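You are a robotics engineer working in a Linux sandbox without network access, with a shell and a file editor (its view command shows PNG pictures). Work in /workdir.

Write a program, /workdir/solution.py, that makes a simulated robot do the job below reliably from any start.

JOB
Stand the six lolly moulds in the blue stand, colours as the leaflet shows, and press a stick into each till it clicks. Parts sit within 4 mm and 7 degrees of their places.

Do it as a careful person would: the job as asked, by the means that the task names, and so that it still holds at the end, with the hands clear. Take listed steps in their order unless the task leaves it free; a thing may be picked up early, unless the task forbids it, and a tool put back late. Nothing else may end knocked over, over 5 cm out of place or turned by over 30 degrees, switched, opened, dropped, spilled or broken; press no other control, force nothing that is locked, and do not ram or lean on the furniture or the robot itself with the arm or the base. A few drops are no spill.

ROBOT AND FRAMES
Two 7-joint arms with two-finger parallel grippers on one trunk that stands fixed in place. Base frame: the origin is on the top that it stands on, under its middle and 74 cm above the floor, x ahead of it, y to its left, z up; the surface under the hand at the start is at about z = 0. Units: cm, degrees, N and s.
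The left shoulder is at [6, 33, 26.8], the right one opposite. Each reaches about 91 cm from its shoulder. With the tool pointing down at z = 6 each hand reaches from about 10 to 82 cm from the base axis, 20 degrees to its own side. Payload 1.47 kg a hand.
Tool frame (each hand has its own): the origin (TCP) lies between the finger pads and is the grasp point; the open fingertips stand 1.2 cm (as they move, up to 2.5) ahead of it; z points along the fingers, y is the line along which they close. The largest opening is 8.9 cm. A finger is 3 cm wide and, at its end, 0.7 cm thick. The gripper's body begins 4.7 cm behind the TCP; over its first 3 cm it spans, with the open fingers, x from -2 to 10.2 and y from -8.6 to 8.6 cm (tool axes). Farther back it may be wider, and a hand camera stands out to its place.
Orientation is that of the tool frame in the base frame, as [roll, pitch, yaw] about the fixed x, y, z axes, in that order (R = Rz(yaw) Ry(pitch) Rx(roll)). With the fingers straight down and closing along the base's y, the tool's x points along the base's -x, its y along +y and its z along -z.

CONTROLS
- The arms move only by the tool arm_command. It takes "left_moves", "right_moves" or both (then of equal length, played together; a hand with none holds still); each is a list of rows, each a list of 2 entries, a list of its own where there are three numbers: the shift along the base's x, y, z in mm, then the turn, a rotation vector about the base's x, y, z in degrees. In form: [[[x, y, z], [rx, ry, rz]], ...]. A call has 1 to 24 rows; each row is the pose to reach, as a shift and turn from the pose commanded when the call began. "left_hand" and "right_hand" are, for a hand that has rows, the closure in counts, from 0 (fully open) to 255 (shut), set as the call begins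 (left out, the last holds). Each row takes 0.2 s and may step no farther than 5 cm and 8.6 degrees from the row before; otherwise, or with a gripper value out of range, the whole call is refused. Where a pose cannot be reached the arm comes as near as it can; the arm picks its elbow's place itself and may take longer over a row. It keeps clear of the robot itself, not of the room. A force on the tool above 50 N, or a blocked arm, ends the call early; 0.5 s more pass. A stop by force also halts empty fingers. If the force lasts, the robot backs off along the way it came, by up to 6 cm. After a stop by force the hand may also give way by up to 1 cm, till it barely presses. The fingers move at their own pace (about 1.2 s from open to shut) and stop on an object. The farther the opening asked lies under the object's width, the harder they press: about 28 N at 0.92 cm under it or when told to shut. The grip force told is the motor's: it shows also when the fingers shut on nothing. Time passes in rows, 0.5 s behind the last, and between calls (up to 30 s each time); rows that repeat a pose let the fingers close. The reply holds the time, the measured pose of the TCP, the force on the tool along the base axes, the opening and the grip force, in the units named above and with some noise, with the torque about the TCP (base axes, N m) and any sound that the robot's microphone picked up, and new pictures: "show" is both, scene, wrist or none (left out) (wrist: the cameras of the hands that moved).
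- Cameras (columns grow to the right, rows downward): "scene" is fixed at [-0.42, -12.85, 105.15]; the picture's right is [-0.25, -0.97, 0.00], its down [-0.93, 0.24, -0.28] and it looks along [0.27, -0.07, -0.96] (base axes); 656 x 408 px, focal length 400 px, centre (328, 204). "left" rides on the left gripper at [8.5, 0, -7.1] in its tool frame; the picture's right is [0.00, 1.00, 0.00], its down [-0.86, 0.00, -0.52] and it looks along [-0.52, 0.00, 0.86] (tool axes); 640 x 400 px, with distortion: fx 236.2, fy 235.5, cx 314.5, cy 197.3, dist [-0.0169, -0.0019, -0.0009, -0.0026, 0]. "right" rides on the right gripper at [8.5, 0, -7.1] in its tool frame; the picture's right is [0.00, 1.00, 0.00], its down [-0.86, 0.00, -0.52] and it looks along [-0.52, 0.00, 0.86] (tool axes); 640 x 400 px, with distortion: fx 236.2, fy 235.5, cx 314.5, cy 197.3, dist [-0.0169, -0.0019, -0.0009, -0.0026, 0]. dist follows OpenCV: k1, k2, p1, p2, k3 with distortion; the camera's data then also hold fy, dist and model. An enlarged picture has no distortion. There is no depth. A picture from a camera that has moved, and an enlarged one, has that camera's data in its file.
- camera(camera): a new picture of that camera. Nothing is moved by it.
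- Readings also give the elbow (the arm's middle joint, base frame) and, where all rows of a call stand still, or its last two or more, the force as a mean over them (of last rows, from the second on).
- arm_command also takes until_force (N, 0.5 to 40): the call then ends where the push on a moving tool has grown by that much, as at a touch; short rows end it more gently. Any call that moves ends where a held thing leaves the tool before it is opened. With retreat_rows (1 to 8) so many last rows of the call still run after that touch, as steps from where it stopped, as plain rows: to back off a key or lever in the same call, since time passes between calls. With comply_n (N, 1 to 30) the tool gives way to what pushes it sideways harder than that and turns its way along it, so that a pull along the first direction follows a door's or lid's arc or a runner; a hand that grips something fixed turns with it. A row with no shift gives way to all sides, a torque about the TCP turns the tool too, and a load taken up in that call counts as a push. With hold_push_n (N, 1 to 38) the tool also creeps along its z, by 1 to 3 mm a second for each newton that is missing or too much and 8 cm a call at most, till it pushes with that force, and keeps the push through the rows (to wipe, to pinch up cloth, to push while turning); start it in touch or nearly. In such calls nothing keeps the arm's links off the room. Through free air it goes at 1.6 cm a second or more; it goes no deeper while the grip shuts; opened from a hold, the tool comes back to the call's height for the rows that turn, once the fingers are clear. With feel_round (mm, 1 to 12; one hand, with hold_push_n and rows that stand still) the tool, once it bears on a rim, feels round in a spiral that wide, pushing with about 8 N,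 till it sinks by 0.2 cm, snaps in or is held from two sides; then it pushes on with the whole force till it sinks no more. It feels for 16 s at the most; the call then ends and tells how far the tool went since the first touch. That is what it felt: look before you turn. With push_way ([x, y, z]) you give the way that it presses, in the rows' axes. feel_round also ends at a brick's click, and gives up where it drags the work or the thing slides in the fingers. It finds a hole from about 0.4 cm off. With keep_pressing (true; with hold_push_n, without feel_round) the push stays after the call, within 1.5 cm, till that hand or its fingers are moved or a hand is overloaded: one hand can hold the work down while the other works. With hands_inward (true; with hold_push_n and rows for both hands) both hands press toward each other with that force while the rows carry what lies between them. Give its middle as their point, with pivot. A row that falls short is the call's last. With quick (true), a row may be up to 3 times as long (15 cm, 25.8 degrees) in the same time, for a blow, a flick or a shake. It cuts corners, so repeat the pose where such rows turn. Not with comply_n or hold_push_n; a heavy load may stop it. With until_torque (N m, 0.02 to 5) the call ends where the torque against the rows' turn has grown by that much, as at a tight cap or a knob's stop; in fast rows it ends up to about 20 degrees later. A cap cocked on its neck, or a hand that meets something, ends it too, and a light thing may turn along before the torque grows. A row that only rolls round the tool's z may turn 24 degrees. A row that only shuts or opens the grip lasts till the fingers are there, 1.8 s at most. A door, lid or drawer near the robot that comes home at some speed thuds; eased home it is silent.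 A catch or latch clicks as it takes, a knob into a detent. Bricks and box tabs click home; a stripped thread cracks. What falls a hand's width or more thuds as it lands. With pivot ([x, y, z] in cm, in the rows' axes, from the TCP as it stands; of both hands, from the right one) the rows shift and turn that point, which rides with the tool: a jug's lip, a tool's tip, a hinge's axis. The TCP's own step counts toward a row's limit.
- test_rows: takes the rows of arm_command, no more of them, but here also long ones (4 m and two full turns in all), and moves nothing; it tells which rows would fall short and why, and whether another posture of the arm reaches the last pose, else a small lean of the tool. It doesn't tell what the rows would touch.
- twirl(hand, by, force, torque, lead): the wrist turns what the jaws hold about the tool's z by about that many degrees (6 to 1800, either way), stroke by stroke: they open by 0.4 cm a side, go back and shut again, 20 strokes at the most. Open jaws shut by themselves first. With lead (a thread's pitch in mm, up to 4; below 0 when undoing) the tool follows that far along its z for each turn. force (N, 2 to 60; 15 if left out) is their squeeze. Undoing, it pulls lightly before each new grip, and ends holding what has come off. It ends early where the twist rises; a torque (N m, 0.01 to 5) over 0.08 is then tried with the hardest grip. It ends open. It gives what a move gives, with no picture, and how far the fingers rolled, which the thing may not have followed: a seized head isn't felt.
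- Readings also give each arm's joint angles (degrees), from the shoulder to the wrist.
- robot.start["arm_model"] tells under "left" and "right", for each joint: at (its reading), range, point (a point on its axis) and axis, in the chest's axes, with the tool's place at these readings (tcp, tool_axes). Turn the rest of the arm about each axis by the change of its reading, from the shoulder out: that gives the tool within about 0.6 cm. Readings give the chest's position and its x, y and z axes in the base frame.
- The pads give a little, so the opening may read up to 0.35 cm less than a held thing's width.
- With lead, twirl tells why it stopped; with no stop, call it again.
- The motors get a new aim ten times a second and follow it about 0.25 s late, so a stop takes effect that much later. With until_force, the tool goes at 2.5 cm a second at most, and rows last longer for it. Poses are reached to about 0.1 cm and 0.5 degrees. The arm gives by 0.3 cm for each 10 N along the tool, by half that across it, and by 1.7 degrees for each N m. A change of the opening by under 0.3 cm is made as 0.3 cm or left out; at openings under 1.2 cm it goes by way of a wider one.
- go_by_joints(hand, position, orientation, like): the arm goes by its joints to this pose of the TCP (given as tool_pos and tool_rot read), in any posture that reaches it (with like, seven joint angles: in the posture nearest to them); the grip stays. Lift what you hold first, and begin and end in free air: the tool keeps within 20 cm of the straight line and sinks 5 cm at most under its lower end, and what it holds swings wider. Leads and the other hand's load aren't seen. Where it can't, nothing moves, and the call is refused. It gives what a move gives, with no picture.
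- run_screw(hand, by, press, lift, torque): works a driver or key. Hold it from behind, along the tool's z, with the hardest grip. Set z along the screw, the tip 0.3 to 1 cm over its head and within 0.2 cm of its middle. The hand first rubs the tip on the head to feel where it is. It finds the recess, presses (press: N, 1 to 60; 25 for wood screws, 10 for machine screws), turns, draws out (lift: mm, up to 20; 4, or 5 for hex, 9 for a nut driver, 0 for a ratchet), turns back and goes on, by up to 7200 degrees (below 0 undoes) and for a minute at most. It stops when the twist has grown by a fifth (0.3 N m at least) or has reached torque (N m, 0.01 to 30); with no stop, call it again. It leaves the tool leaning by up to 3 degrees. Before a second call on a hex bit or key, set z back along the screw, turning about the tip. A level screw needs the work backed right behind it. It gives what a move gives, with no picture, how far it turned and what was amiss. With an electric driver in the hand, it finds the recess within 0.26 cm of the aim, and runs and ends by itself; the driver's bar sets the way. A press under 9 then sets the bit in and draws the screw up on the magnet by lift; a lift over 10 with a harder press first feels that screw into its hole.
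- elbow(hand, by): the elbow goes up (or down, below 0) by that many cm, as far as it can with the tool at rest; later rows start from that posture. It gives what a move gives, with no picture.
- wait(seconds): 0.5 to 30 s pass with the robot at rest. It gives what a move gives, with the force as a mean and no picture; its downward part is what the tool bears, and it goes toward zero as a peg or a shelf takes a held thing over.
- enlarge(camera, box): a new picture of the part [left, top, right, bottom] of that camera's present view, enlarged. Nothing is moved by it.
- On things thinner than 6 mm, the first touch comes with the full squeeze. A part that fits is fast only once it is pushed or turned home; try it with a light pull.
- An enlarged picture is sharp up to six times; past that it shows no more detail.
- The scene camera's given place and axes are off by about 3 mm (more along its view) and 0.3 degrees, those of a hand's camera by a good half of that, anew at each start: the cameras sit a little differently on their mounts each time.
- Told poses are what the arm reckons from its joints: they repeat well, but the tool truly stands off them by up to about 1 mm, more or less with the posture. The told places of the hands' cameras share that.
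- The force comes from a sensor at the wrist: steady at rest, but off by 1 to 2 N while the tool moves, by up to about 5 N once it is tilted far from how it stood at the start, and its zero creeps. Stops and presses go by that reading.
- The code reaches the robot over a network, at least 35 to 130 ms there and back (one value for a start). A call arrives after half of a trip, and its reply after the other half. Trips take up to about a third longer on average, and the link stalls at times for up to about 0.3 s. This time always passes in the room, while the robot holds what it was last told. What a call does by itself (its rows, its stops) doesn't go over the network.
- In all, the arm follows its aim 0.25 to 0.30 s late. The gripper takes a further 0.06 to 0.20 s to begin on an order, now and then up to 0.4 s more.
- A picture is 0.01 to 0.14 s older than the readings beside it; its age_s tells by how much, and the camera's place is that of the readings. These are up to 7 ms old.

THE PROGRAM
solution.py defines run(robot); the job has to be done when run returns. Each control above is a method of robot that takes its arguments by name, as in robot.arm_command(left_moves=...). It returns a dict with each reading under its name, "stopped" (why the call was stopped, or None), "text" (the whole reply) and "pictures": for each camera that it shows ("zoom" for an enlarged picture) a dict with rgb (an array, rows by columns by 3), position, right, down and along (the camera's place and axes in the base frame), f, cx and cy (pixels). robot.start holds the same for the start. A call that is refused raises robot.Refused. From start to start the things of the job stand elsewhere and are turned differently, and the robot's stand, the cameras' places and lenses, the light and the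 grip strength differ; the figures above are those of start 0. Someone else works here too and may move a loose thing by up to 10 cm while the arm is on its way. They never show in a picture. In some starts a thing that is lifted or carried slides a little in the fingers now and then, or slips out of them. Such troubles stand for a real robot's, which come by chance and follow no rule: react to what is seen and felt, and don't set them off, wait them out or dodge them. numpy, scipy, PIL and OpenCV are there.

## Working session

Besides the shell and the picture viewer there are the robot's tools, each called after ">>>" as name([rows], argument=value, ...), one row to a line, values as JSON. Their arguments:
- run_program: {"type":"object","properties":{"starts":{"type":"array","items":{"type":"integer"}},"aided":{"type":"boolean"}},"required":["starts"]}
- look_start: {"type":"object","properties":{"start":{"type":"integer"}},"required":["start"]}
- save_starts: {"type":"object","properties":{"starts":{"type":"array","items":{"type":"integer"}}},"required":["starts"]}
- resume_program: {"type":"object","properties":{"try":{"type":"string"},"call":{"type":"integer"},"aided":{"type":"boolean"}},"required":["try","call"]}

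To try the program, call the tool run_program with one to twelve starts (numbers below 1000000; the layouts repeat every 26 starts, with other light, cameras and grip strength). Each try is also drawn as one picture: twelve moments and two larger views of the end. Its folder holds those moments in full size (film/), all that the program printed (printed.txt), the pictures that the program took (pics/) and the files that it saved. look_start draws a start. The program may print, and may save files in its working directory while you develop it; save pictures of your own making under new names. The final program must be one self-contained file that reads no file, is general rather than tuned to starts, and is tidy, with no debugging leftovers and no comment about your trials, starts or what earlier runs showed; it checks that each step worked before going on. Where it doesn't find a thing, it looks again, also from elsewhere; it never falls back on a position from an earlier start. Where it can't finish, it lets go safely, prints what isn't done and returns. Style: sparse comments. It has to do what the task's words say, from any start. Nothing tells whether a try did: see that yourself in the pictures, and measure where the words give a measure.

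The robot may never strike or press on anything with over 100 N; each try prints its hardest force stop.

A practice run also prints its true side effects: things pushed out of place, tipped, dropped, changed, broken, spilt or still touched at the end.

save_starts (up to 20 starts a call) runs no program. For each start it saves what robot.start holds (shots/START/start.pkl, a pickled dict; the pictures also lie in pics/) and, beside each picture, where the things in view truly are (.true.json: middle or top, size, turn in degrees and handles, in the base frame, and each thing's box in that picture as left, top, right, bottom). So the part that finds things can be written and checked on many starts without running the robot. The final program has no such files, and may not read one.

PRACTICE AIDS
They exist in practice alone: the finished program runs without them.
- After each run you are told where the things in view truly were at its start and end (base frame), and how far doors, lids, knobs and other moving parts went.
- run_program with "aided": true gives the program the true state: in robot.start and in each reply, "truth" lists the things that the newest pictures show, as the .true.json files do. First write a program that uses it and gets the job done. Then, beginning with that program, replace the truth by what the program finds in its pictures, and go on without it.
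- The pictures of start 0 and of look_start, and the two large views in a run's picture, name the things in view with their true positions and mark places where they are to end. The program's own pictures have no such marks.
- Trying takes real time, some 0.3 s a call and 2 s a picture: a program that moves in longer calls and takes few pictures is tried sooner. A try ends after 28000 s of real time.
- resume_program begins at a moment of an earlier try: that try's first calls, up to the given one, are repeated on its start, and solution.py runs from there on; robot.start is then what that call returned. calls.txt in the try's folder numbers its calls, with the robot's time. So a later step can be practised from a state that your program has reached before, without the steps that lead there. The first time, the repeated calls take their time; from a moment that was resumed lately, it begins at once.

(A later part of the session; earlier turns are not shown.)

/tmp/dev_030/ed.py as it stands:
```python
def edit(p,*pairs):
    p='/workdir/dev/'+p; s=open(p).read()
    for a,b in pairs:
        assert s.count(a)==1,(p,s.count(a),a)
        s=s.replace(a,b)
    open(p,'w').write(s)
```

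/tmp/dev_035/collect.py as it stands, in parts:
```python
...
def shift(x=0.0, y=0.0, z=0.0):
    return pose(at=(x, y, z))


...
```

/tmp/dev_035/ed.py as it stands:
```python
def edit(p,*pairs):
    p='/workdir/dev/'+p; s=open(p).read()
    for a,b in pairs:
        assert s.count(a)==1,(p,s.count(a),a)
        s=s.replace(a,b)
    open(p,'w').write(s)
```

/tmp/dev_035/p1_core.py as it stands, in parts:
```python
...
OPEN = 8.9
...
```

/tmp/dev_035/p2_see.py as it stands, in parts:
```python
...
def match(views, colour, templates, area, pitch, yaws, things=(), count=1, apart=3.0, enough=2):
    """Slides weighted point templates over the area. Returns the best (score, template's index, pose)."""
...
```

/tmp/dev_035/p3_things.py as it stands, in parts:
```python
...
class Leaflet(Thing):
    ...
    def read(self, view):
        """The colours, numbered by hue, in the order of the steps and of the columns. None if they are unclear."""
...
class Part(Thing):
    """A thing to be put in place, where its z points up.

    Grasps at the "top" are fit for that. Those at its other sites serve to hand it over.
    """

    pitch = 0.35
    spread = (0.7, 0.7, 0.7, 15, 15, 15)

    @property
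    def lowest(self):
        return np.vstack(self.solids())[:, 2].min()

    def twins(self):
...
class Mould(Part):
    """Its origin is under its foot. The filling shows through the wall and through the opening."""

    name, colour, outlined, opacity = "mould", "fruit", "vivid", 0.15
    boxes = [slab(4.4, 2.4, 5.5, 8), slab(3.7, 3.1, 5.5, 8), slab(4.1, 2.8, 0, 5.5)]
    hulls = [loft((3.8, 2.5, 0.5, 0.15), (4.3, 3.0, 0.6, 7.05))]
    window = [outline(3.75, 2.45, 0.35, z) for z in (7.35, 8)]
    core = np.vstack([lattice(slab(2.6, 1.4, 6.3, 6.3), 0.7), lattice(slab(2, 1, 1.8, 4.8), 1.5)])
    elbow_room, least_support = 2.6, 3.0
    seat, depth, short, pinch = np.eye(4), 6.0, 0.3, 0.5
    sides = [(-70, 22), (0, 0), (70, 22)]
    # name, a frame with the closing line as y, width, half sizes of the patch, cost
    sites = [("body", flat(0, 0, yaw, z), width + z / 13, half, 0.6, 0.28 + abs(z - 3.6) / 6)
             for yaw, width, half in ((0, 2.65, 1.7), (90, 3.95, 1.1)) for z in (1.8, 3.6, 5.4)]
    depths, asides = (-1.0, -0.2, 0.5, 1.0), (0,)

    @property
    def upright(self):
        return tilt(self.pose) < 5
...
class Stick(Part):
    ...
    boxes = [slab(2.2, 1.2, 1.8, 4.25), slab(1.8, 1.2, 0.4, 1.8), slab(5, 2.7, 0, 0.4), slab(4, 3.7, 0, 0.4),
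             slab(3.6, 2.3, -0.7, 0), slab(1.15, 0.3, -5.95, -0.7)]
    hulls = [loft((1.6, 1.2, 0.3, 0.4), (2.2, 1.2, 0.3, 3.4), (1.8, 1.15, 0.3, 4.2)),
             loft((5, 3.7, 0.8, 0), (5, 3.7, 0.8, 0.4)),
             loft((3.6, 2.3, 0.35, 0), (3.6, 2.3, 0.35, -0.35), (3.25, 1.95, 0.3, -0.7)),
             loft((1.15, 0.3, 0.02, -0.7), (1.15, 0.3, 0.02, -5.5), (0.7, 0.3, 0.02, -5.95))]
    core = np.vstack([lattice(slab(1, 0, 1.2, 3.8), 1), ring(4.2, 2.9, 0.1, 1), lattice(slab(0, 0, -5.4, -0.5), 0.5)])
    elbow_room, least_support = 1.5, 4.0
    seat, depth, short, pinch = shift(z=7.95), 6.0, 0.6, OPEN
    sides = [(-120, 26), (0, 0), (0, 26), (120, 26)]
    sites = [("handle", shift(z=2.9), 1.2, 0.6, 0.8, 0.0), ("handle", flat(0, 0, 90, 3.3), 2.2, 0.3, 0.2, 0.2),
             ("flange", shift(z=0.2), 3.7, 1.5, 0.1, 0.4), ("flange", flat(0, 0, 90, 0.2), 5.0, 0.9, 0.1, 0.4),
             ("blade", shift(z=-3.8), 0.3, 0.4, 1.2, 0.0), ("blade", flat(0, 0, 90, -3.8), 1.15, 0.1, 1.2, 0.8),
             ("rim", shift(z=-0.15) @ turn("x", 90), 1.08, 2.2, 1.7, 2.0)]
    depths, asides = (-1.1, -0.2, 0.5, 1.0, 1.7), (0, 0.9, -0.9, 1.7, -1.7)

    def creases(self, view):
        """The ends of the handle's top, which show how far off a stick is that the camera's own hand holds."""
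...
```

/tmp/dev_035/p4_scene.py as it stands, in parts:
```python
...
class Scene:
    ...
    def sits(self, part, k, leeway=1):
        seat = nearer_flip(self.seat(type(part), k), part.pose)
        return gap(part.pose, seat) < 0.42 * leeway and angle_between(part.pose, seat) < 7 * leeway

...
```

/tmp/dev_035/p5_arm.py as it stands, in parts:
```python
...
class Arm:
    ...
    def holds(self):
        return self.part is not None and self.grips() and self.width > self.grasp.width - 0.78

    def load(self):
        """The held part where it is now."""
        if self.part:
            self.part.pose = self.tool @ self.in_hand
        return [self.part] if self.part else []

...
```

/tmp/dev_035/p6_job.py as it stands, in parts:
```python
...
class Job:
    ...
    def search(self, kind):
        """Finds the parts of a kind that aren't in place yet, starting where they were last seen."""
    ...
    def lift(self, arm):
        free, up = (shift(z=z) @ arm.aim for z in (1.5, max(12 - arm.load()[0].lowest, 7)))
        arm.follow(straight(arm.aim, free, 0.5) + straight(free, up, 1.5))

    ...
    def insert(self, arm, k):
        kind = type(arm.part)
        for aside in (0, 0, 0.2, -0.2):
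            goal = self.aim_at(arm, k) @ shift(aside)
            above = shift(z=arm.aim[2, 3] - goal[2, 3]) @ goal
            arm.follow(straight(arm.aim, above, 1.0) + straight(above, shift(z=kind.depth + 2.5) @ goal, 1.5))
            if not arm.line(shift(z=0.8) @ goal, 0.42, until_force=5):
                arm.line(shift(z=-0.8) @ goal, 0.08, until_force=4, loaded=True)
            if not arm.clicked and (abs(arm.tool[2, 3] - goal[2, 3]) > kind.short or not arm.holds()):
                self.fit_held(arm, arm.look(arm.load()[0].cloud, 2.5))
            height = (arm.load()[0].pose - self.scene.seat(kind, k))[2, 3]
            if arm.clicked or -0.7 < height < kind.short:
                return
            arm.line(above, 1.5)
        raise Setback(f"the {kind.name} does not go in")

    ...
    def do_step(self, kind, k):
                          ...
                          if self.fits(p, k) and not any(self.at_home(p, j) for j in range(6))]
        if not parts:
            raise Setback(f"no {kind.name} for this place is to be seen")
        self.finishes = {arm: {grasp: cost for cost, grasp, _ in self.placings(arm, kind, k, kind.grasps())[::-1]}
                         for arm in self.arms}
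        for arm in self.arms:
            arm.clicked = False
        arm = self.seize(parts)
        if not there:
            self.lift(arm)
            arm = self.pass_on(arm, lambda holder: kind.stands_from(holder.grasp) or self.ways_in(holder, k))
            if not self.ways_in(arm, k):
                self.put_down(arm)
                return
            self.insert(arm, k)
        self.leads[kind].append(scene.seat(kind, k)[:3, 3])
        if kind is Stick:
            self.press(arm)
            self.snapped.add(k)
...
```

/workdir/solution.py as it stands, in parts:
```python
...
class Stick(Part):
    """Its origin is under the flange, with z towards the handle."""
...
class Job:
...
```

```bash
cd /workdir && awk '/done mould 5 True/{c++} c>=1' runs/038_start315/log.txt | cut -c1-210 | head -130
```

```text
#160 ======== done mould 5 True clock 299.8
#163 follow stick True (29.00 -57.38 6.65 y94 t1.3) err [-0.  -0.  -0.2] t1.3 sup 19.6 left 0.0 St0.39 St0.64 St0.43 St0.52 St0.48 St0.49
#166 closed right top 1.2 open 2.8 cost 0.00 room 1.00 w 1.19 (29.02 -57.28 9.86 y-86 t178.6) j [-25, -14, -21, 154, -10, 38, 47]
#170 held right top d [ 0.12 -0.   -0.15] [ 0.  -0.5 -0.1] err [ 0.05 -0.   -0.04] t-0.1 1 St0.54
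#170 stand True (37.50 -27.57 0.13 y-7 t0.3) St0.47
#170 seat mould 0 [ 0.01 -0.04  0.  ] err [0.21 0.03 0.17] t0.3 Mo0.40
#170 aim 0 (30.72 -23.19 11.97 y-8 t179.6) 
   #173 right uf 4 row 15 :  [] [30.74, -23.16, 11.93] [-1.0, -0.2, 1.1] w 1.19
   #174 right uf 13 row 8 :  ['heard: snap'] [30.74, -23.11, 11.82] [-0.7, -0.7, 1.5] w 1.19
#177 stand True (37.42 -27.56 0.13 y-7 t0.3) St0.53
#177 seat stick 0 [ 0.01 -0.04 -0.02] err [ 0.06 -0.05  0.15] t0.4 St0.33
#177 ======== done stick 0 True clock 333.6
#180 follow stick True (28.45 -49.88 6.60 y94 t1.4) err [ 0.06 -0.   -0.25] t1.4 sup 18.3 left 0.0 St0.63 St0.49 St0.51 St0.70 St0.45
#183 closed right top 1.2 open 2.8 cost 0.00 room 1.00 w 1.19 (28.48 -49.86 9.88 y-86 t178.6) j [-28, -26, -9, 165, -7, 39, 54]
#187 held right top d [ 0.02 -0.   -0.1 ] [-0.4 -0.6 -0.2] err [-0.03 -0.09 -0.05] t-1.0 1 St0.49
#187 stand True (37.47 -27.57 0.11 y-7 t0.3) St0.46
#187 seat mould 1 [-0.02 -0.01  0.01] err [ 0.2  -0.    0.12] t0.1 Mo0.38
#187 aim 1 (37.90 -24.01 11.97 y-8 t179.3) 
   #190 right uf 4 row 14 :  [] [37.95, -24.03, 11.95] [-0.6, -0.6, 1.0] w 1.19
   #191 right uf 13 row 8 :  ['heard: snap'] [37.95, -24.04, 11.83] [-0.9, -0.6, 1.4] w 1.19
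#194 stand True (37.47 -27.55 0.14 y-7 t0.3) St0.50
#194 seat stick 1 [ 0.    0.   -0.01] err [0.05 0.01 0.13] t0.3 St0.48
#194 ======== done stick 1 True clock 365.4
#197 follow stick True (34.19 -47.60 2.15 y-83 t108.7) err [-0.01 -0.11 -0.17] t-0.3 sup 21.0 left 0.0 St0.69 St0.58 St0.49
#200 closed right flange 5.0 open 6.7 cost 0.40 room 0.55 w 4.99 (33.89 -47.70 3.83 y7 t176.3) j [-4, -6, -25, 163, -2, 20, -34]
#207 held right flange d [ 0.35 -0.05  0.11] [0.3 3.5 1. ] err [ 0.19 -0.2  -0.05] t-0.8 31 St0.12 St0.13 St0.19 St0.06 St0.14 St0.17
#210 closed left top 1.2 open 2.8 cost 1.10 room 1.00 w 1.19 (38.89 8.96 12.93 y-5 t125.0) j [99, -27, -82, 151, 58, 30, -44]
#220 held left top d [-0.41  0.03  0.07] [ 0.2 -0.9  0.3] err [-0.01 -0.04  0.07] t-0.1 1 St0.56
#220 stand True (37.58 -27.55 0.15 y-7 t0.3) St0.49
#220 seat mould 2 [-0.15  0.03 -0.03] err [0.08 0.01 0.09] t0.6 Mo0.38
#220 aim 2 (44.02 -24.71 12.34 y174 t158.3) 
   #223 left uf 4 row 14 :  [] [44.04, -24.72, 12.48] [0.1, -0.3, 1.7] w 1.19
   #224 left uf 13 row 14 :  ['heard: snap'] [44.05, -24.74, 12.36] [0.2, -0.6, 1.4] w 1.19
#227 stand True (37.63 -27.52 0.14 y-7 t0.3) St0.52
#227 seat stick 2 [-0.07  0.02 -0.04] err [ 0.18 -0.02  0.07] t0.3 St0.41
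#227 ======== done stick 2 True clock 434.5
#233 follow stick True (35.29 -64.04 4.18 y96 t51.8) err [-0.07 -0.02 -0.14] t0.8 sup 18.9 left 0.0 St0.61 St0.39 St0.48
#236 closed right flange 5.0 open 6.7 cost 1.18 room 0.49 w 4.99 (35.05 -63.97 6.70 y6 t171.7) j [0, 7, -46, 142, 23, 27, -72]
#244 held right flange d [-0.1   0.01 -0.27] [ 0.   1.2 -0.1] err [-0.02 -0.04  0.02] t-0.7 1 St0.68
#247 closed left blade 0.3 open 2.0 cost 0.00 room 1.00 w 0.32 (37.20 2.39 12.34 y-21 t131.0) j [47, -2, -16, 148, 85, 39, -72]
#258 held left blade d [-0.11 -0.12 -0.11] [-0.1 -1.8 -0.1] err [-0.01  0.08 -0.14] t1.7 31 St0.16 St0.18 St0.16 St0.00 St0.11 St0.16
#261 closed right top 1.2 open 2.8 cost 0.60 room 1.00 w 1.19 (32.71 -3.44 14.15 y67 t128.1) j [33, -4, -8, 148, 68, 56, -105]
#270 held right top d [ 0.04 -0.02 -0.14] [-0.2 -1.4 -0.1] err [-0.02 -0.05 -0.01] t-0.4 1 St0.50
#270 stand True (37.46 -27.66 0.16 y-7 t0.3) St0.51
#270 seat mould 3 [ 0.09  0.02 -0.02] err [ 0.2  -0.01  0.17] t0.6 Mo0.37
#270 aim 3 (30.27 -30.35 12.22 y-8 t168.7) 
   #273 right uf 4 row 8 :  [] [30.32, -30.35, 12.72] [-0.8, -0.4, 0.5] w 1.19
   #274 right uf 13 row 9 :  [] [30.71, -30.36, 12.68] [-0.6, -0.6, 0.9] w 1.19
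   #278 right uf 24 row 12 :  [] [30.61, -30.34, 12.67] [-0.9, -0.4, 1.9] w 1.19
   #282 right uf 32 row 14 :  [] [30.43, -30.36, 12.65] [-0.7, -0.6, 2.3] w 1.19
   #286 right uf 39 row 18 :  [] [30.6, -30.35, 12.66] [-1.7, -0.5, 4.0] w 1.19
Setback: the stick did not click.
#303 found stick [  7.6   47.02 -70.87 -41.43] 
     (35.15 -59.67 2.21 y9 t109.2) s21.6 q0.46  
     (19.10 -54.07 1.71 y-41 t109.3) s19.8 q0.48 
#317 found stick [ 17.9   41.9  -42.33 -18.33] 
     (35.15 -59.67 2.21 y9 t109.2) s21.6 q0.46  
     (19.10 -54.07 1.71 y-41 t109.3) s19.8 q0.48  
     (30.22 -30.29 9.07 y-7 t9.7) s19.0 q0.57 
#320 follow stick True (30.17 -30.31 9.02 y-7 t10.7) err [ 0.03 -0.03 -0.22] t1.7 sup 18.5 left 0.0 St0.52
#323 closed right top 1.2 open 2.8 cost 0.60 room 0.92 w 1.19 (29.83 -30.24 12.45 y-7 t178.7) j [-9, -41, 18, 168, 14, 53, 2]
   #324 right uf 13 row 8 :  [] [29.86, -30.2, 12.45] [-0.3, -0.5, 0.9] w 1.19
   #328 right uf 24 row 11 :  [] [29.87, -30.24, 12.45] [-0.9, -0.2, 1.7] w 1.19
   #332 right uf 32 row 15 :  [] [30.01, -30.19, 12.41] [-2.1, -0.5, 3.3] w 1.19
   #336 right uf 39 row 19 :  [] [30.25, -30.16, 12.42] [-1.1, -0.2, 3.8] w 1.19
Setback: the stick did not click.
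#353 found stick [  7.62  47.03 -70.88 -41.47] 
     (35.16 -59.68 2.15 y9 t109.0) s22.0 q0.51  
     (19.07 -54.05 1.61 y-41 t109.1) s20.1 q0.48 
#367 found stick [ 17.9   41.9  -42.33 -18.33] 
     (35.16 -59.68 2.15 y9 t109.0) s22.0 q0.51  
     (19.07 -54.05 1.61 y-41 t109.1) s20.1 q0.48  
     (29.89 -30.26 8.73 y-6 t0.4) s19.2 q0.56 
#370 follow stick True (29.79 -30.28 8.67 y-5 t1.5) err [ 0.01  0.02 -0.18] t1.5 sup 18.2 left 0.0 St0.53
#373 closed right top 1.2 open 2.8 cost 1.40 room 1.00 w 1.19 (29.94 -30.26 12.89 y-6 t169.6) j [-26, -34, 32, 159, 20, 63, -6]
   #374 right uf 13 row 8 :  ['heard: snap'] [30.05, -30.26, 12.8] [-0.7, -0.6, 0.7] w 1.19
#377 stand True (37.50 -27.63 0.16 y-7 t0.3) St0.53
#377 seat stick 3 [ 0.03 -0.01 -0.01] err [ 0.08 -0.04  0.18] t0.4 St0.25
#377 ======== done stick 3 True clock 738.2
#380 follow stick True (35.11 -59.68 2.28 y9 t109.0) err [-0.02 -0.09 -0.05] t0.0 sup 21.7 left 0.0 St0.61 St0.48
#383 closed right blade 1.15 open 2.8 cost 1.43 room 0.74 w 1.19 (34.31 -54.59 5.60 y-81 t176.0) j [-58, 0, 19, 149, 4, 34, 39]
#390 held right blade d [-0.3  -0.05  0.27] [ 0.1  1.4 -0.6] err [ 0.01 -0.15 -0.09] t-5.8 1 St0.65
#393 closed left top 2.2 open 3.8 cost 1.70 room 1.00 w 2.15 (31.88 4.36 14.42 y90 t139.8) j [2, -21, 34, 157, 78, 43, 65]
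#403 held left top d [ 0.25 -0.01  0.05] [ 0.3 -4.9  0.1] err [-0.08  0.    0.01] t-0.9 1 St0.62
#403 stand True (37.34 -27.48 0.16 y-7 t0.3) St0.61
#403 seat mould 4 [-0.01 -0.03 -0.01] err [-0.1  -0.    0.15] t0.3 Mo0.49
#403 aim 4 (37.00 -30.41 12.43 y-97 t153.3) 
   #406 left uf 4 row 16 :  [] [37.03, -30.45, 12.37] [0.4, 0.1, 1.4] w 2.15
   #407 left uf 13 row 13 :  ['heard: snap'] [37.02, -30.46, 12.26] [0.4, 0.2, 1.0] w 2.15
#410 stand True (37.31 -27.52 0.18 y-7 t0.3) St0.57
#410 seat stick 4 [-0.02  0.05 -0.02] err [-0.12  0.05  0.16] t0.3 St0.54
#410 ======== done stick 4 True clock 809.9
#416 follow stick True (19.14 -54.02 1.71 y-41 t109.3) err [ 0.07 -0.01 -0.11] t0.3 sup 22.1 left 0.0 St0.41 St0.50
#419 closed right flange 5.0 open 6.7 cost 1.11 room 1.00 w 4.99 (18.47 -54.77 3.98 y-131 t160.5) j [-69, -10, 0, 164, 26, 39, 38]
   #422 right uf None row 7 : the held thing left the tool;  ['heard: thud'] [26.13, -52.67, 23.21] [-0.7, 0.3, 0.1] w 1.8
Setback: the stick has left the hand.
#437 found stick [ 15.18  39.18 -63.07 -39.07]
#461 stand True (37.53 -27.53 0.04 y-7 t0.0) St0.34 St0.34
#477 found stick [ -1.4  25.6 -94.  -59.2] 
     (11.44 -82.16 2.21 y111 t112.4) s12.7 q0.48 
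#480 follow stick True (11.42 -82.07 2.15 y112 t110.0) err [-0.08 -0.01 -0.36] t-2.0 sup 14.8 left 0.0 St0.59
#483 closed right blade 0.3 open 2.0 cost 0.00 room 1.00 w 0.32 (12.80 -85.64 4.83 y-68 t170.0) j [-69, 32, -13, 102, 6, 55, -17]
#492 held right blade d [-0.02 -0.05 -0.51] [-0.1  1.2 -1. ] err [ 0.13 -0.13 -0.02] t-1.0 1 St0.66
#495 closed left top 2.2 open 3.8 cost 1.70 room 1.00 w 2.15 (37.77 10.39 14.25 y174 t119.9) j [-11, -6, 20, 153, 81, 62, 114]
#506 held left top d [-0.07  0.01 -0.06] [0.5 0.9 0.2] err [-0.13  0.08 -0.01] t-1.0 1 St0.57
#506 stand True (37.35 -27.47 0.07 y-7 t0.0) St0.58
#506 seat mould 5 [-0.03 -0.02 -0.  ] err [-0.09  0.03  0.07] t0.3 Mo0.40
#506 aim 5 (44.04 -31.60 12.38 y-97 t159.1) 
   #509 left uf 4 row 15 :  [] [44.0, -31.61, 12.43] [0.3, 0.3, 1.9] w 2.12
   #510 left uf 13 row 16 :  ['heard: snap'] [44.14, -31.59, 12.19] [1.7, 1.8, 1.4] w 2.15
#513 stand True (37.38 -27.52 0.08 y-7 t0.0) St0.56
#513 seat stick 5 [ 0.   -0.08 -0.02] err [-0.03  0.03  0.07] t0.0 St0.63
#513 ======== done stick 5 True clock 1006.8
```

```bash
cd /workdir && cat > dev/touch.py <<'EOF'
import glob,re,sys,numpy as np
rows=[]
for f in sorted(glob.glob('runs/0*/log.txt')):
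    if int(f.split('/')[1][:3])<int(sys.argv[1]): continue
    L=open(f).read().splitlines()
    for i,l in enumerate(L):
        m=re.match(r'#\d+ aim (\d) \((\S+) (\S+) (\S+) y(\S+) t(\S+)\)',l)
        if not m or not L[i-1].split()[1:3]==['seat','mould']: continue
        z=float(m[4]); ev=[]
        for n in L[i+1:i+9]:
            e=re.match(r'\s+#\d+ (\w+) uf (\d+) .*?(\[\'.*?\'\]|\[\]) \[(\S+), (\S+), (\S+)\]',n)
            if not e: 
                if ' held ' in n: continue
                break
            ev.append((int(e[2]),'snap' in e[3],float(e[6])-z,float(e[4])-float(m[2]),float(e[5])-float(m[3])))
        held=[x for x in L[i-4:i] if ' held ' in x]
        e1=re.search(r'err \[(.*?)\]',L[i-1]); e2=held and re.search(r'err \[(.*?)\]',held[-1])
        rel=None
        if e1 and e2:
            rel=np.array(e1[1].split(),float)-np.array(e2[1].split(),float)
            a=np.radians(float(m[5])); rel=np.array([rel[0]*np.cos(a)+rel[1]*np.sin(a),-rel[0]*np.sin(a)+rel[1]*np.cos(a),rel[2]])
        rows.append((f.split('/')[1],l.split()[0],float(m[6]),ev,rel))
print(len(rows))
first=np.array([r[3][0][2] for r in rows if r[3]])
print('first touch pct',np.percentile(first,[0,1,5,25,50,75,95,99,100]).round(2))
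from collections import Counter
print(Counter(next((e[0] for e in r[3] if e[1]),None) for r in rows))
for r in rows:
    if not r[3] or r[3][0][2]>0.22 or next((e[0] for e in r[3] if e[1]),99)>13:
        print(r[0],r[1],'t',r[2],[(e[0],'S'*e[1],round(e[2],2)) for e in r[3]],r[4] if r[4] is None else r[4].round(2))
R=np.array([r[4] for r in rows if r[4] is not None])
print(len(R),'rel mean',R.mean(0).round(3),'sd',R.std(0).round(3),'max',np.abs(R).max(0).round(2))
EOF
python dev/touch.py 15
```

```text
430
first touch pct [-0.35 -0.18 -0.12 -0.06 -0.02  0.03  1.78  2.26  3.65]
Counter({13: 357, None: 51, 4: 8, 24: 7, 12: 5, 32: 2})
017_start2 #187 t 178.7 [(4, '', 0.31), (12, '', 0.27), (25, '', 0.18), (39, '', 0.12), (39, '', 0.14)] [0.27 0.08 0.39]
018_start13 #199 t 179.3 [(4, '', 0.53), (13, '', 0.52), (24, 'S', 0.39)] [ 0.22 -0.    0.15]
018_start13 #277 t 179.6 [(4, '', -0.13)] [0.16 0.03 0.27]
018_start13 #307 t 178.4 [(4, '', -0.06)] [ 0.18 -0.05  0.22]
018_start14 #233 t 159.6 [(4, '', 0.41), (13, '', 0.39), (24, 'S', 0.23)] [0.23 0.   0.24]
021_start7 #178 t 179.6 [(4, '', 0.31), (13, 'S', 0.19)] [0.07 0.   0.23]
021_start9 #408 t 158.1 [(4, '', 0.39), (13, 'S', 0.31)] [ 0.11 -0.03  0.17]
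024_start0 #536 t 157.4 [(4, '', 0.62), (13, 'S', -0.05)] [ 0.12 -0.08  0.12]
024_start14 #400 t 179.1 [(4, '', 0.59), (13, 'S', 0.45)] [0.02 0.07 0.06]
024_start25 #535 t 168.2 [(4, '', 0.51), (13, 'S', -0.18)] [0.12 0.06 0.21]
024_start8 #492 t 178.7 [(5, '', 2.7)] [ 0.1  -0.18  0.12]
024_start8 #499 t 178.7 [(5, '', 2.72)] [ 0.17 -0.16  0.16]
024_start8 #506 t 178.5 [(5, '', 2.93)] [ 0.07 -0.18  0.11]
024_start8 #573 t 178.5 [(5, '', 1.76)] [0.1  0.18 0.08]
024_start8 #580 t 178.7 [(5, '', 1.79)] [0.12 0.09 0.02]
024_start8 #587 t 178.7 [(5, '', 1.84)] [0.12 0.1  0.01]
024_start8 #645 t 178.8 [(5, '', 1.8)] [0.04 0.14 0.03]
024_start8 #652 t 179.1 [(5, '', 1.82)] [0.05 0.05 0.03]
024_start8 #659 t 178.8 [(5, '', 1.85)] [0.05 0.09 0.04]
024_start8 #792 t 167.8 [(5, '', 2.21)] [0.1  0.03 0.04]
024_start8 #799 t 167.7 [(5, '', 2.23)] [ 0.16 -0.02  0.09]
024_start8 #806 t 167.8 [(5, '', 2.26)] [ 0.23 -0.03  0.11]
024_start8 #876 t 178.6 [(5, '', 1.78)] [0.13 0.12 0.04]
024_start8 #883 t 178.4 [(5, '', 1.83)] [0.14 0.05 0.06]
024_start8 #890 t 178.7 [(5, '', 1.88)] [ 0.06  0.12 -0.02]
024_start8 #948 t 178.0 [(5, '', 1.85)] [0.04 0.05 0.03]
024_start8 #955 t 178.3 [(5, '', 1.72)] [0.08 0.18 0.01]
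024_start8 #962 t 178.1 [(5, '', 1.78)] [0.07 0.19 0.05]
024_start8 #1029 t 178.1 [(5, '', 1.82)] [ 0.08  0.18 -0.08]
024_start8 #1036 t 178.2 [(5, '', 1.78)] [ 0.04  0.14 -0.06]
024_start8 #1043 t 178.6 [(5, '', 1.83)] [0.08 0.13 0.03]
024_start8 #1102 t 178.7 [(5, '', 1.87)] [0.12 0.06 0.04]
024_start8 #1109 t 179.1 [(5, '', 1.78)] [ 0.17  0.12 -0.02]
024_start8 #1116 t 178.6 [(5, '', 1.88)] [0.08 0.18 0.03]
025_start36 #275 t 179.8 [(4, '', 0.26), (13, 'S', 0.14)] None
025_start38 #222 t 158.9 [(4, '', 0.53), (13, '', 0.45), (24, 'S', 0.32)] None
025_start43 #285 t 159.2 [(4, '', 0.49), (13, '', 0.51), (24, 'S', 0.38)] None
025_start46 #220 t 178.9 [(4, '', 0.43), (13, 'S', 0.31)] None
025_start46 #268 t 169.2 [(4, '', 0.41), (13, 'S', 0.29)] None
026_start53 #259 t 179.0 [] [ 0.04 -0.03  0.08]
026_start53 #507 t 150.1 [(4, '', -0.08), (13, '', -0.11), (24, 'S', -0.16)] [0.06 0.08 0.23]
026_start53 #557 t 169.1 [] [ 0.03 -0.06  0.16]
026_start53 #1229 t 168.8 [] [-0.01 -0.02  0.16]
026_start53 #1337 t 170.6 [(4, '', 0.34), (13, '', 0.28), (24, 'S', 0.01)] [0.17 0.02 0.35]
026_start55 #352 t 179.5 [] [0.09 0.05 0.18]
026_start55 #657 t 179.2 [] [ 0.05 -0.11  0.25]
026_start55 #729 t 178.5 [] [ 0.12 -0.11  0.19]
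026_start56 #239 t 178.6 [] [ 0.14 -0.08  0.25]
026_start56 #407 t 179.9 [] [ 0.15 -0.04  0.13]
026_start56 #484 t 179.5 [] [-0.01  0.07  0.21]
026_start56 #1400 t 179.8 [] [0.03 0.05 0.1 ]
026_start57 #301 t 179.3 [] [ 0.18 -0.13  0.23]
026_start57 #416 t 158.1 [] [ 0.28 -0.12  0.31]
026_start57 #1125 t 178.9 [] [ 0.06 -0.03  0.21]
026_start61 #232 t 179.4 [] [ 0.11 -0.02  0.27]
026_start61 #322 t 179.6 [] [0.07 0.06 0.23]
026_start61 #442 t 167.8 [] [0.05 0.03 0.21]
026_start69 #375 t 179.5 [] [0.13 0.05 0.19]
026_start69 #419 t 179.2 [] [0.06 0.03 0.28]
026_start69 #534 t 167.4 [] [ 0.03 -0.02  0.15]
027_start54 #175 t 178.5 [(5, '', 3.65)] None
035_start116 #324 t 179.3 [(4, '', 0.55), (13, '', 0.5), (24, '', 0.49), (32, 'S', 0.32)] None
035_start116 #400 t 167.2 [(4, '', 0.08), (13, '', -0.04), (24, 'S', -0.19)] None
035_start250 #295 t 159.4 [(4, '', 0.57), (13, '', 0.52), (24, '', 0.28), (32, 'S', -0.31)] None
035_start250 #368 t 159.3 [(4, '', 0.55), (13, 'S', -0.1)] None
035_start292 #229 t 179.7 [(4, '', 0.51), (13, 'S', 0.37)] None
035_start292 #424 t 158.3 [(4, '', 0.63)] None
035_start292 #432 t 158.5 [(4, '', 0.63)] None
035_start292 #440 t 157.9 [(4, '', 0.69)] None
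038_start315 #270 t 168.7 [(4, '', 0.5), (13, '', 0.46), (24, '', 0.45), (32, '', 0.43), (39, '', 0.44)] [0.21 0.07 0.18]
166 rel mean [0.098 0.008 0.157] sd [0.067 0.072 0.081] max [0.28 0.19 0.39]
```

```bash
cd /workdir && cat dev/redo.py | cut -c1-200 | head -60; cat > dev/bias.py <<'EOF'
import glob,re,sys,pickle,numpy as np
rows=[]
for f in sorted(glob.glob('runs/0*/log.txt')):
    if int(f.split('/')[1][:3])<15: continue
    L=open(f).read().splitlines()
    if not any(' err [' in l for l in L): continue
    P={l['n']:(l['tool'],l['pic']['position']) for l in pickle.load(open(f.replace('log.txt','log.pkl'),'rb'))}
    for i,l in enumerate(L):
        m=re.match(r'#(\d+) aim (\d) \((\S+) (\S+) (\S+) y(\S+) t(\S+)\)',l)
        if not m or not L[i-1].split()[1:3]==['seat','mould']: continue
        held=[x for x in L[i-4:i] if ' held ' in x]
        e1=re.search(r'err \[(.*?)\]',L[i-1]); e2=held and re.search(r'err \[(.*?)\]',held[-1])
        if not (e1 and e2) or int(m[1]) not in P: continue
        tool,eye=P[int(m[1])]
        a=np.radians(float(m[6])); R=np.array([[np.cos(a),np.sin(a),0],[-np.sin(a),np.cos(a),0],[0,0,1]])
        mould=np.array([float(m[3]),float(m[4]),float(m[5])])+tool[:3,2]*1.3-(0,0,3)
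        r1=eye-mould; r2=eye-(tool[:3,3]+tool[:3,2]*1.3-(0,0,2))
        rows.append((R@np.array(e1[1].split(),float),R@np.array(e2[1].split(),float),R@r1/np.linalg.norm(r1),R@r2/np.linalg.norm(r2),(R@tool[:3,2])[0],f))
E1,E2,R1,R2,lean=[np.array([r[k] for r in rows]) for k in range(5)]
np.set_printoptions(precision=2,suppress=True)
for lo,hi in ((-1,-.3),(-.3,-.1),(-.1,.1),(.1,.3),(.3,1)):
    s=(lean>lo)&(lean<=hi)
    if s.any(): print((lo,hi),s.sum(),'mould',E1[s].mean(0),'held',E2[s].mean(0),'rel',(E1-E2)[s].mean(0),'sd',(E1-E2)[s].std(0),'ray',R1[s].mean(0),R2[s].mean(0))
rel=E1-E2
print('corr x z',np.corrcoef(rel[:,0],rel[:,2])[0,1], np.polyfit(rel[:,2],rel[:,0],1))
EOF
python dev/bias.py
```

```text
exec(open('/workdir/dev/lib.py').read())
def scene_of(l):
    sc=Scene()
    for t in things_of(l):
        if isinstance(t,Leaflet): sc.leaflet=t; sc.fixed+=[t,Wall(t.pose)]
        elif isinstance(t,Stand): sc.stand=t
        elif isinstance(t,StickTray): sc.trays[Stick]=t
        elif isinstance(t,Tray): sc.trays[Mould]=t
    for t in things_of(l):
        if isinstance(t,Part):
            k=[k for k in range(6) if gap(sc.seat(type(t),k),t.pose)<1e-3]
            (sc.done[type(t)].add(k[0]) if k else sc.loose[type(t)].append(t))
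    return sc
def redo(d,ns,kind,area=None):
    L=runlog(d); vs=[V(L[n]) for n in ns]; sc=scene_of(L[ns[-1]]); sc.hues=np.array([-20,55,80]); t0=time.time()
    T=[t for t in L[ns[-1]]['truth'] or [] if t['name'].endswith('lolly '+kind.name)]
    sc.find_parts(kind,vs,area or around(np.array([t['centre'] for t in T]),10)); print(d,ns,'%.0fs'%(time.time()-t0))
    for p in sc.loose[kind]:
        t=T and min(T,key=lambda t:norm(p.middle-t['centre']))
        print('  ',xyyaw(p.pose),'s%.1f q%.2f'%(getattr(p,'support',0),getattr(p,'agreement',0)),*(('err',p.middle-t['centre'],'%.0f'%(tilt(p.pose)-t['tilt'])) if t else ()))
    return sc,vs
(-1, -0.3) 14 mould [-0.   -0.02  0.08] held [-0.15 -0.01 -0.07] rel [ 0.15 -0.01  0.15] sd [0.09 0.07 0.09] ray [0.49 0.   0.87] [0.86 0.01 0.51]
(-0.3, -0.1) 13 mould [0.03 0.01 0.13] held [-0.1  -0.   -0.02] rel [0.13 0.02 0.15] sd [0.07 0.05 0.08] ray [0.43 0.   0.9 ] [0.77 0.01 0.64]
(-0.1, 0.1) 109 mould [0.03 0.01 0.09] held [-0.07 -0.   -0.06] rel [0.1  0.01 0.15] sd [0.06 0.08 0.08] ray [ 0.34 -0.    0.94] [0.64 0.   0.77]
(0.1, 0.3) 14 mould [ 0.03 -0.05  0.12] held [-0.02 -0.02 -0.08] rel [ 0.06 -0.03  0.2 ] sd [0.05 0.05 0.04] ray [ 0.25 -0.    0.97] [ 0.48 -0.    0.88]
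(0.3, 1) 16 mould [ 0.06 -0.02  0.12] held [-0.01 -0.02 -0.05] rel [0.07 0.   0.18] sd [0.07 0.05 0.06] ray [0.18 0.   0.98] [0.35 0.   0.94]
corr x z 0.20995132165329233 [0.17 0.07]
```

```bash
cd /workdir && python - <<'EOF'
exec(open('dev/ed.py').read())
edit('p3_things.py',
('''    Grasps at the "top" are fit for that. Those at its other sites serve to hand it over.
''','''    Grasps at the "top" are fit for that. Those at its other sites serve to hand it over.
    Each of its entries is a shift along the tool's x, and how far short of its seat it may then stop.
'''),
('''    seat, depth, short, pinch = np.eye(4), 6.0, 0.3, 0.5
''','''    seat, depth, pinch = np.eye(4), 6.0, 0.5
    entries = [(0, 0.3), (0, 0.3), (0.2, 0.3), (-0.2, 0.3)]
'''),
('''    seat, depth, short, pinch = shift(z=7.95), 6.0, 0.6, OPEN
''','''    seat, depth, pinch = shift(z=7.95), 6.0, OPEN
    # By its outline a held stick seems a little further from the camera than it is.
    entries = [(-0.1, 0.35), (-0.25, 0.35), (0.1, 0.35), (-0.1, 0.7)]
'''))
edit('p6_job.py',
('''        for aside in (0, 0, 0.2, -0.2):
''','''        for aside, short in kind.entries:
'''),
('''> kind.short or not arm.holds()''','''> short or not arm.holds()'''),
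('''-0.7 < height < kind.short:''','''-0.7 < height < short:'''),
('''        if not there:
            self.lift(arm)
''','''        if not (there and scene.sits(arm.part, k)):
            self.lift(arm)
'''))
EOF
grep -n "\.short" dev/p*.py; cat build.sh; cat dev/sabotage.py | cut -c1-200
```

```text
#!/bin/bash
# build.sh | build.sh final | build.sh "dict(mould=3,stick=0,p=.3,only='mould')"
cd /workdir; cat dev/p[0-9]*.py > solution.py; [ "$1" = final ] || cat dev/debug.py >> solution.py
if [ -n "$1" -a "$1" != final ]; then echo "SAB = $1" >> solution.py; cat dev/sabotage.py >> solution.py; fi
python -c "import solution" && wc -l solution.py


# ---- development: let go of parts on purpose to practise the recovery
_rng = np.random.default_rng(); _play = Arm.play; _left = dict(SAB)
def _sab(arm, poses, width=None, loaded=False, **o):
    if arm.part and not _J.other(arm).part and not o and width is None and len(poses) > 5 and _left.get(arm.part.name, 0) > 0 and _rng.random() < SAB['p']:
        _left[arm.part.name] -= 1
        i = _rng.integers(len(poses) // 2, len(poses)); shut = arm.grasp.width - arm.part.pinch
        if r := _play(arm, poses[:i]): return r
        print('#%d DROP' % _S.n, arm.part.name, arm.load()[0].middle)
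        _play(arm, poses[i:i + 3], width=arm.width + 1.5); _play(arm, [arm.aim], width=shut, loaded=True)
        if not arm.holds(): return 'dropped on purpose'
        return _play(arm, poses[i + 3:])
    return _play(arm, poses, width, loaded, **o)
Arm.play = _sab
if SAB.get('only'):
    _todo = Job.todo
    Job.todo = lambda j: [s for s in _todo(j) if s[0].name == SAB['only']]
if SAB.get('over'):
    _over = dict(SAB['over']); _aim = Job.aim_at
    def _aim2(j, arm, k):
        r = _aim(j, arm, k)
        if _over.get(arm.part.name, 0) > 0 and _rng.random() < SAB['q']:
            _over[arm.part.name] -= 1
            to = apply(j.scene.stand.pose, (*_rng.uniform(-1, 1, 2) * (7, 3), 0)) - arm.load()[0].middle; to[2] = _rng.uniform(0, 4)
            _play(arm, straight(arm.aim, shift(*to) @ arm.aim))
            print('#%d DROP' % _S.n, arm.part.name, arm.load()[0].middle); shut = arm.grasp.width - arm.part.pinch
            _play(arm, straight(arm.aim, shift(1, 1, 3) @ arm.aim, 1), width=arm.width + 1.5); _play(arm, [arm.aim], width=shut, loaded=True)
            raise Setback('dropped on purpose')
        return r
    Job.aim_at = _aim2
```

```bash
cd /workdir && cat > dev/misaim.py <<'EOF'


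# ---- development: aim some sticks badly on purpose
_bad = {0: [(0.3, 0.9)], 1: [(0.3, 0.35)] + Stick.entries[1:], 3: [(-0.5, 0.9)], 4: [(-0.5, 0.35)] + Stick.entries[1:], 5: [(0.4, 0.9)]}
_insert, _entries = Job.insert, Stick.entries
def _insert2(j, arm, k):
    if isinstance(arm.part, Stick):
        Stick.entries = _bad.pop(k, _entries); print('#%d MISAIM' % _S.n, k, Stick.entries[0])
    return _insert(j, arm, k)
Job.insert = _insert2
EOF
./build.sh && cat dev/misaim.py >> solution.py && python -c "import solution" && timeout 500 python dev/mock.py "[3]" 1 2>&1 | tail -3
```

```text
1908 solution.py
     #352 stick lands [ 34.83 -51.02] 
     #353 hit Stick by right -0.3 
     #355 Setback the fingers missed the stick
```

```bash
cd /workdir && tail -12 solution.py | cut -c1-160
```

```text
    for l in _LOG: l['pic']['rgb'] = cv2.imencode('.jpg', l['pic']['rgb'][..., ::-1], [cv2.IMWRITE_JPEG_QUALITY, 98, cv2.IMWRITE_JPEG_SAMPLING_FACTOR, cv2.IMWRI
    _pk.dump(_LOG, open('log.pkl', 'wb'))


# ---- development: aim some sticks badly on purpose
_bad = {0: [(0.3, 0.9)], 1: [(0.3, 0.35)] + Stick.entries[1:], 3: [(-0.5, 0.9)], 4: [(-0.5, 0.35)] + Stick.entries[1:], 5: [(0.4, 0.9)]}
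_insert, _entries = Job.insert, Stick.entries
def _insert2(j, arm, k):
    if isinstance(arm.part, Stick):
        Stick.entries = _bad.pop(k, _entries); print('#%d MISAIM' % _S.n, k, Stick.entries[0])
    return _insert(j, arm, k)
Job.insert = _insert2
```

>>> run_program(starts=[315,250,46,306], aided=true)

```text
start 315: the program ran to its end; ended at 911 s after 467 calls; force stops 0; side effects: none; picture: runs/039_start315/film.png
truly, at the start (base frame, cm): lolly stand middle [37.4, -27.5, 1.8], turned -7.0 degrees; carrot lolly mould middle [42.5, -0.1, 4.5], turned -94.0 degrees; mango lolly mould middle [41.9, -7.6, 4.5], turned -94.0 degrees; berry lolly mould middle [43.1, 7.4, 4.5], turned -94.0 degrees; carrot lolly mould middle [20.8, -8.1, 4.0], turned -83.0 degrees; mango lolly mould middle [29.3, -6.1, 4.5], turned -126.0 degrees; berry lolly mould middle [36.8, -0.6, 4.5], turned -76.0 degrees; lolly stick middle [19.6, -53.4, 2.1], turned -41.0 degrees; lolly stick middle [34.9, -58.8, 2.6], turned 9.0 degrees; lolly stick middle [34.6, -64.0, 3.8], turned 96.0 degrees; lolly stick middle [28.4, -49.9, 6.0], turned -86.0 degrees; lolly stick middle [29.0, -57.4, 6.0], turned -86.0 degrees; lolly stick middle [34.9, -47.4, 2.6], turned -83.0 degrees; white mould tray middle [37.6, 0.3, 0.7], turned -94.0 degrees; white stick tray middle [34.0, -57.0, 3.1], turned -86.0 degrees; smoothie lollies leaflet middle [61.6, -31.7, 13.3], turned -92.0 degrees
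truly, at the end (base frame, cm): lolly stand middle [37.4, -27.5, 1.8], turned -7.0 degrees; carrot lolly mould middle [29.8, -30.2, 4.8], turned 173.0 degrees; mango lolly mould middle [37.8, -23.9, 4.8], turned 173.0 degrees; berry lolly mould middle [44.1, -32.0, 4.8], turned 173.0 degrees; carrot lolly mould middle [30.6, -23.2, 4.8], turned -7.0 degrees; mango lolly mould middle [37.0, -31.1, 4.8], turned -7.0 degrees; berry lolly mould middle [44.9, -24.8, 4.8], turned 173.0 degrees; lolly stick middle [44.1, -32.0, 7.9], turned -7.0 degrees; lolly stick middle [37.0, -31.1, 7.9], turned -7.0 degrees; lolly stick middle [29.8, -30.2, 7.9], turned -8.0 degrees; lolly stick middle [37.8, -23.9, 7.9], turned -7.0 degrees; lolly stick middle [30.6, -23.2, 7.9], turned -7.0 degrees; lolly stick middle [44.9, -24.8, 7.9], turned 173.0 degrees; white stick tray middle [34.1, -57.0, 3.1], turned -86.0 degrees
Setback: the mould has left the hand.
Setback: the stick did not click.
cpu 74 pics 72

start 250: the program ran to its end; ended at 681 s after 363 calls; force stops 0; side effects: none; picture: runs/039_start250/film.png
truly, at the start (base frame, cm): lolly stand middle [33.9, -27.6, 1.8], turned 153.0 degrees; carrot lolly mould middle [42.4, -1.5, 4.5], turned -91.0 degrees; mango lolly mould middle [42.3, -9.0, 4.5], turned -91.0 degrees; berry lolly mould middle [44.0, 8.0, 4.5], turned 139.0 degrees; carrot lolly mould middle [37.8, -1.0, 4.5], turned -83.0 degrees; mango lolly mould middle [20.6, 1.5, 4.0], turned -42.0 degrees; berry lolly mould middle [30.3, 3.2, 4.5], turned -132.0 degrees; lolly stick middle [40.0, -49.5, 6.0], turned -95.0 degrees; lolly stick middle [39.4, -57.0, 6.0], turned -95.0 degrees; lolly stick middle [34.8, -66.3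, 2.6], turned 1.0 degrees; lolly stick middle [32.1, -45.8, 3.1], turned 83.0 degrees; lolly stick middle [26.0, -50.0, 2.6], turned 63.0 degrees; lolly stick middle [28.8, -63.6, 6.0], turned -95.0 degrees; white mould tray middle [37.4, -1.4, 0.7], turned -91.0 degrees; smoothie lollies leaflet middle [61.6, -33.2, 13.3], turned -95.0 degrees; white stick tray middle [34.4, -56.6, 3.1], turned -95.0 degrees
truly, at the end (base frame, cm): lolly stand middle [33.9, -27.7, 1.8], turned 154.0 degrees; carrot lolly mould middle [25.8, -27.7, 4.8], turned 154.0 degrees; mango lolly mould middle [35.4, -24.4, 4.8], turned -26.0 degrees; berry lolly mould middle [38.7, -34.2, 4.8], turned -26.0 degrees; carrot lolly mould middle [29.0, -21.2, 4.8], turned 154.0 degrees; mango lolly mould middle [32.2, -30.9, 4.8], turned 154.0 degrees; berry lolly mould middle [41.9, -27.6, 4.8], turned 154.0 degrees; lolly stick middle [41.9, -27.6, 7.9], turned -26.0 degrees; lolly stick middle [35.4, -24.4, 7.9], turned -27.0 degrees; lolly stick middle [25.8, -27.7, 7.9], turned -27.0 degrees; lolly stick middle [32.2, -30.9, 7.9], turned 153.0 degrees; lolly stick middle [38.7, -34.2, 7.9], turned 153.0 degrees; lolly stick middle [29.0, -21.2, 7.9], turned -26.0 degrees; white stick tray middle [34.4, -56.6, 3.1], turned -95.0 degrees
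cpu 50 pics 60

start 46: the program ran to its end; ended at 807 s after 473 calls; force stops 0; side effects: none; picture: runs/039_start46/film.png
truly, at the start (base frame, cm): lolly stand middle [39.3, -28.3, 1.8], turned -92.0 degrees; carrot lolly mould middle [43.7, -2.7, 4.5], turned 44.0 degrees; mango lolly mould middle [44.1, -11.1, 4.5], turned -90.0 degrees; berry lolly mould middle [41.8, 4.9, 4.5], turned -47.0 degrees; carrot lolly mould middle [36.9, -3.0, 4.5], turned -31.0 degrees; mango lolly mould middle [21.0, -1.5, 4.0], turned 33.0 degrees; berry lolly mould middle [19.5, 6.1, 4.0], turned 28.0 degrees; lolly stick middle [42.0, -46.7, 2.5], turned -145.0 degrees; lolly stick middle [40.8, -56.5, 6.0], turned -90.0 degrees; lolly stick middle [40.8, -64.0, 6.0], turned -90.0 degrees; lolly stick middle [32.4, -45.4, 2.7], turned -174.0 degrees; lolly stick middle [30.8, -56.5, 6.0], turned -90.0 degrees; lolly stick middle [30.8, -64.0, 6.0], turned -90.0 degrees; smoothie lollies leaflet middle [59.6, -22.0, 13.3], turned -90.0 degrees; white mould tray middle [35.8, -1.5, 0.7], turned -90.0 degrees; white stick tray middle [35.8, -56.5, 3.1], turned -90.0 degrees
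truly, at the end (base frame, cm): lolly stand middle [39.3, -28.5, 1.8], turned -92.0 degrees; carrot lolly mould middle [43.2, -21.5, 4.8], turned 88.0 degrees; mango lolly mould middle [42.9, -28.6, 4.8], turned -92.0 degrees; berry lolly mould middle [35.1, 7.5, 2.5], turned -23.0 degrees; carrot lolly mould middle [36.0, -21.2, 4.8], turned -92.0 degrees; mango lolly mould middle [35.7, -28.3, 4.8], turned 88.0 degrees; berry lolly mould middle [42.7, -35.8, 4.8], turned -92.0 degrees; lolly stick middle [42.0, -46.7, 2.5], turned -145.0 degrees; lolly stick middle [42.9, -28.6, 7.9], turned -92.0 degrees; lolly stick middle [42.7, -35.8, 7.9], turned -92.0 degrees; lolly stick middle [36.0, -21.2, 7.9], turned 88.0 degrees; lolly stick middle [43.2, -21.5, 7.9], turned -93.0 degrees; lolly stick middle [35.7, -28.3, 7.9], turned -92.0 degrees; white stick tray middle [35.8, -56.5, 3.1], turned -90.0 degrees
Setback: the mould has left the hand.
Setback: the mould no longer lies as it did.
Setback: the mould no longer lies as it did.
Setback: the mould no longer lies as it did.
Setback: the mould no longer lies as it did.
Setback: the mould no longer lies as it did.
cpu 110 pics 108

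start 306: the program ran to its end; ended at 752 s after 398 calls; force stops 0; side effects: none; picture: runs/039_start306/film.png
truly, at the start (base frame, cm): lolly stand middle [39.3, -28.3, 1.8], turned -92.0 degrees; carrot lolly mould middle [43.7, -2.7, 4.5], turned 44.0 degrees; mango lolly mould middle [44.1, -11.1, 4.5], turned -90.0 degrees; berry lolly mould middle [41.8, 4.9, 4.5], turned -47.0 degrees; carrot lolly mould middle [36.9, -3.0, 4.5], turned -31.0 degrees; mango lolly mould middle [21.0, -1.5, 4.0], turned 33.0 degrees; berry lolly mould middle [19.5, 6.1, 4.0], turned 28.0 degrees; lolly stick middle [42.0, -46.7, 2.5], turned -145.0 degrees; lolly stick middle [40.8, -56.5, 6.0], turned -90.0 degrees; lolly stick middle [40.8, -64.0, 6.0], turned -90.0 degrees; lolly stick middle [32.4, -45.4, 2.7], turned -174.0 degrees; lolly stick middle [30.8, -56.5, 6.0], turned -90.0 degrees; lolly stick middle [30.8, -64.0, 6.0], turned -90.0 degrees; white stick tray middle [35.8, -56.5, 3.1], turned -90.0 degrees; smoothie lollies leaflet middle [59.6, -22.0, 13.3], turned -90.0 degrees; white mould tray middle [35.8, -1.5, 0.7], turned -90.0 degrees
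truly, at the end (base frame, cm): lolly stand middle [39.3, -28.3, 1.8], turned -92.0 degrees; carrot lolly mould middle [35.9, -21.0, 4.8], turned 88.0 degrees; mango lolly mould middle [35.7, -28.1, 4.8], turned -92.0 degrees; berry lolly mould middle [42.8, -35.5, 4.8], turned -92.0 degrees; carrot lolly mould middle [43.1, -21.1, 4.8], turned -92.0 degrees; mango lolly mould middle [43.0, -28.3, 4.8], turned 89.0 degrees; berry lolly mould middle [35.6, -35.4, 4.8], turned -92.0 degrees; lolly stick middle [35.6, -35.4, 7.9], turned 89.0 degrees; lolly stick middle [42.8, -35.5, 7.9], turned -91.0 degrees; lolly stick middle [43.0, -28.3, 7.9], turned -91.0 degrees; lolly stick middle [35.7, -28.1, 7.9], turned 88.0 degrees; lolly stick middle [35.9, -21.0, 7.9], turned -91.0 degrees; lolly stick middle [43.1, -21.1, 7.9], turned -91.0 degrees; white stick tray middle [35.9, -56.5, 3.1], turned -91.0 degrees
Setback: the mould has left the hand.
cpu 67 pics 68
```

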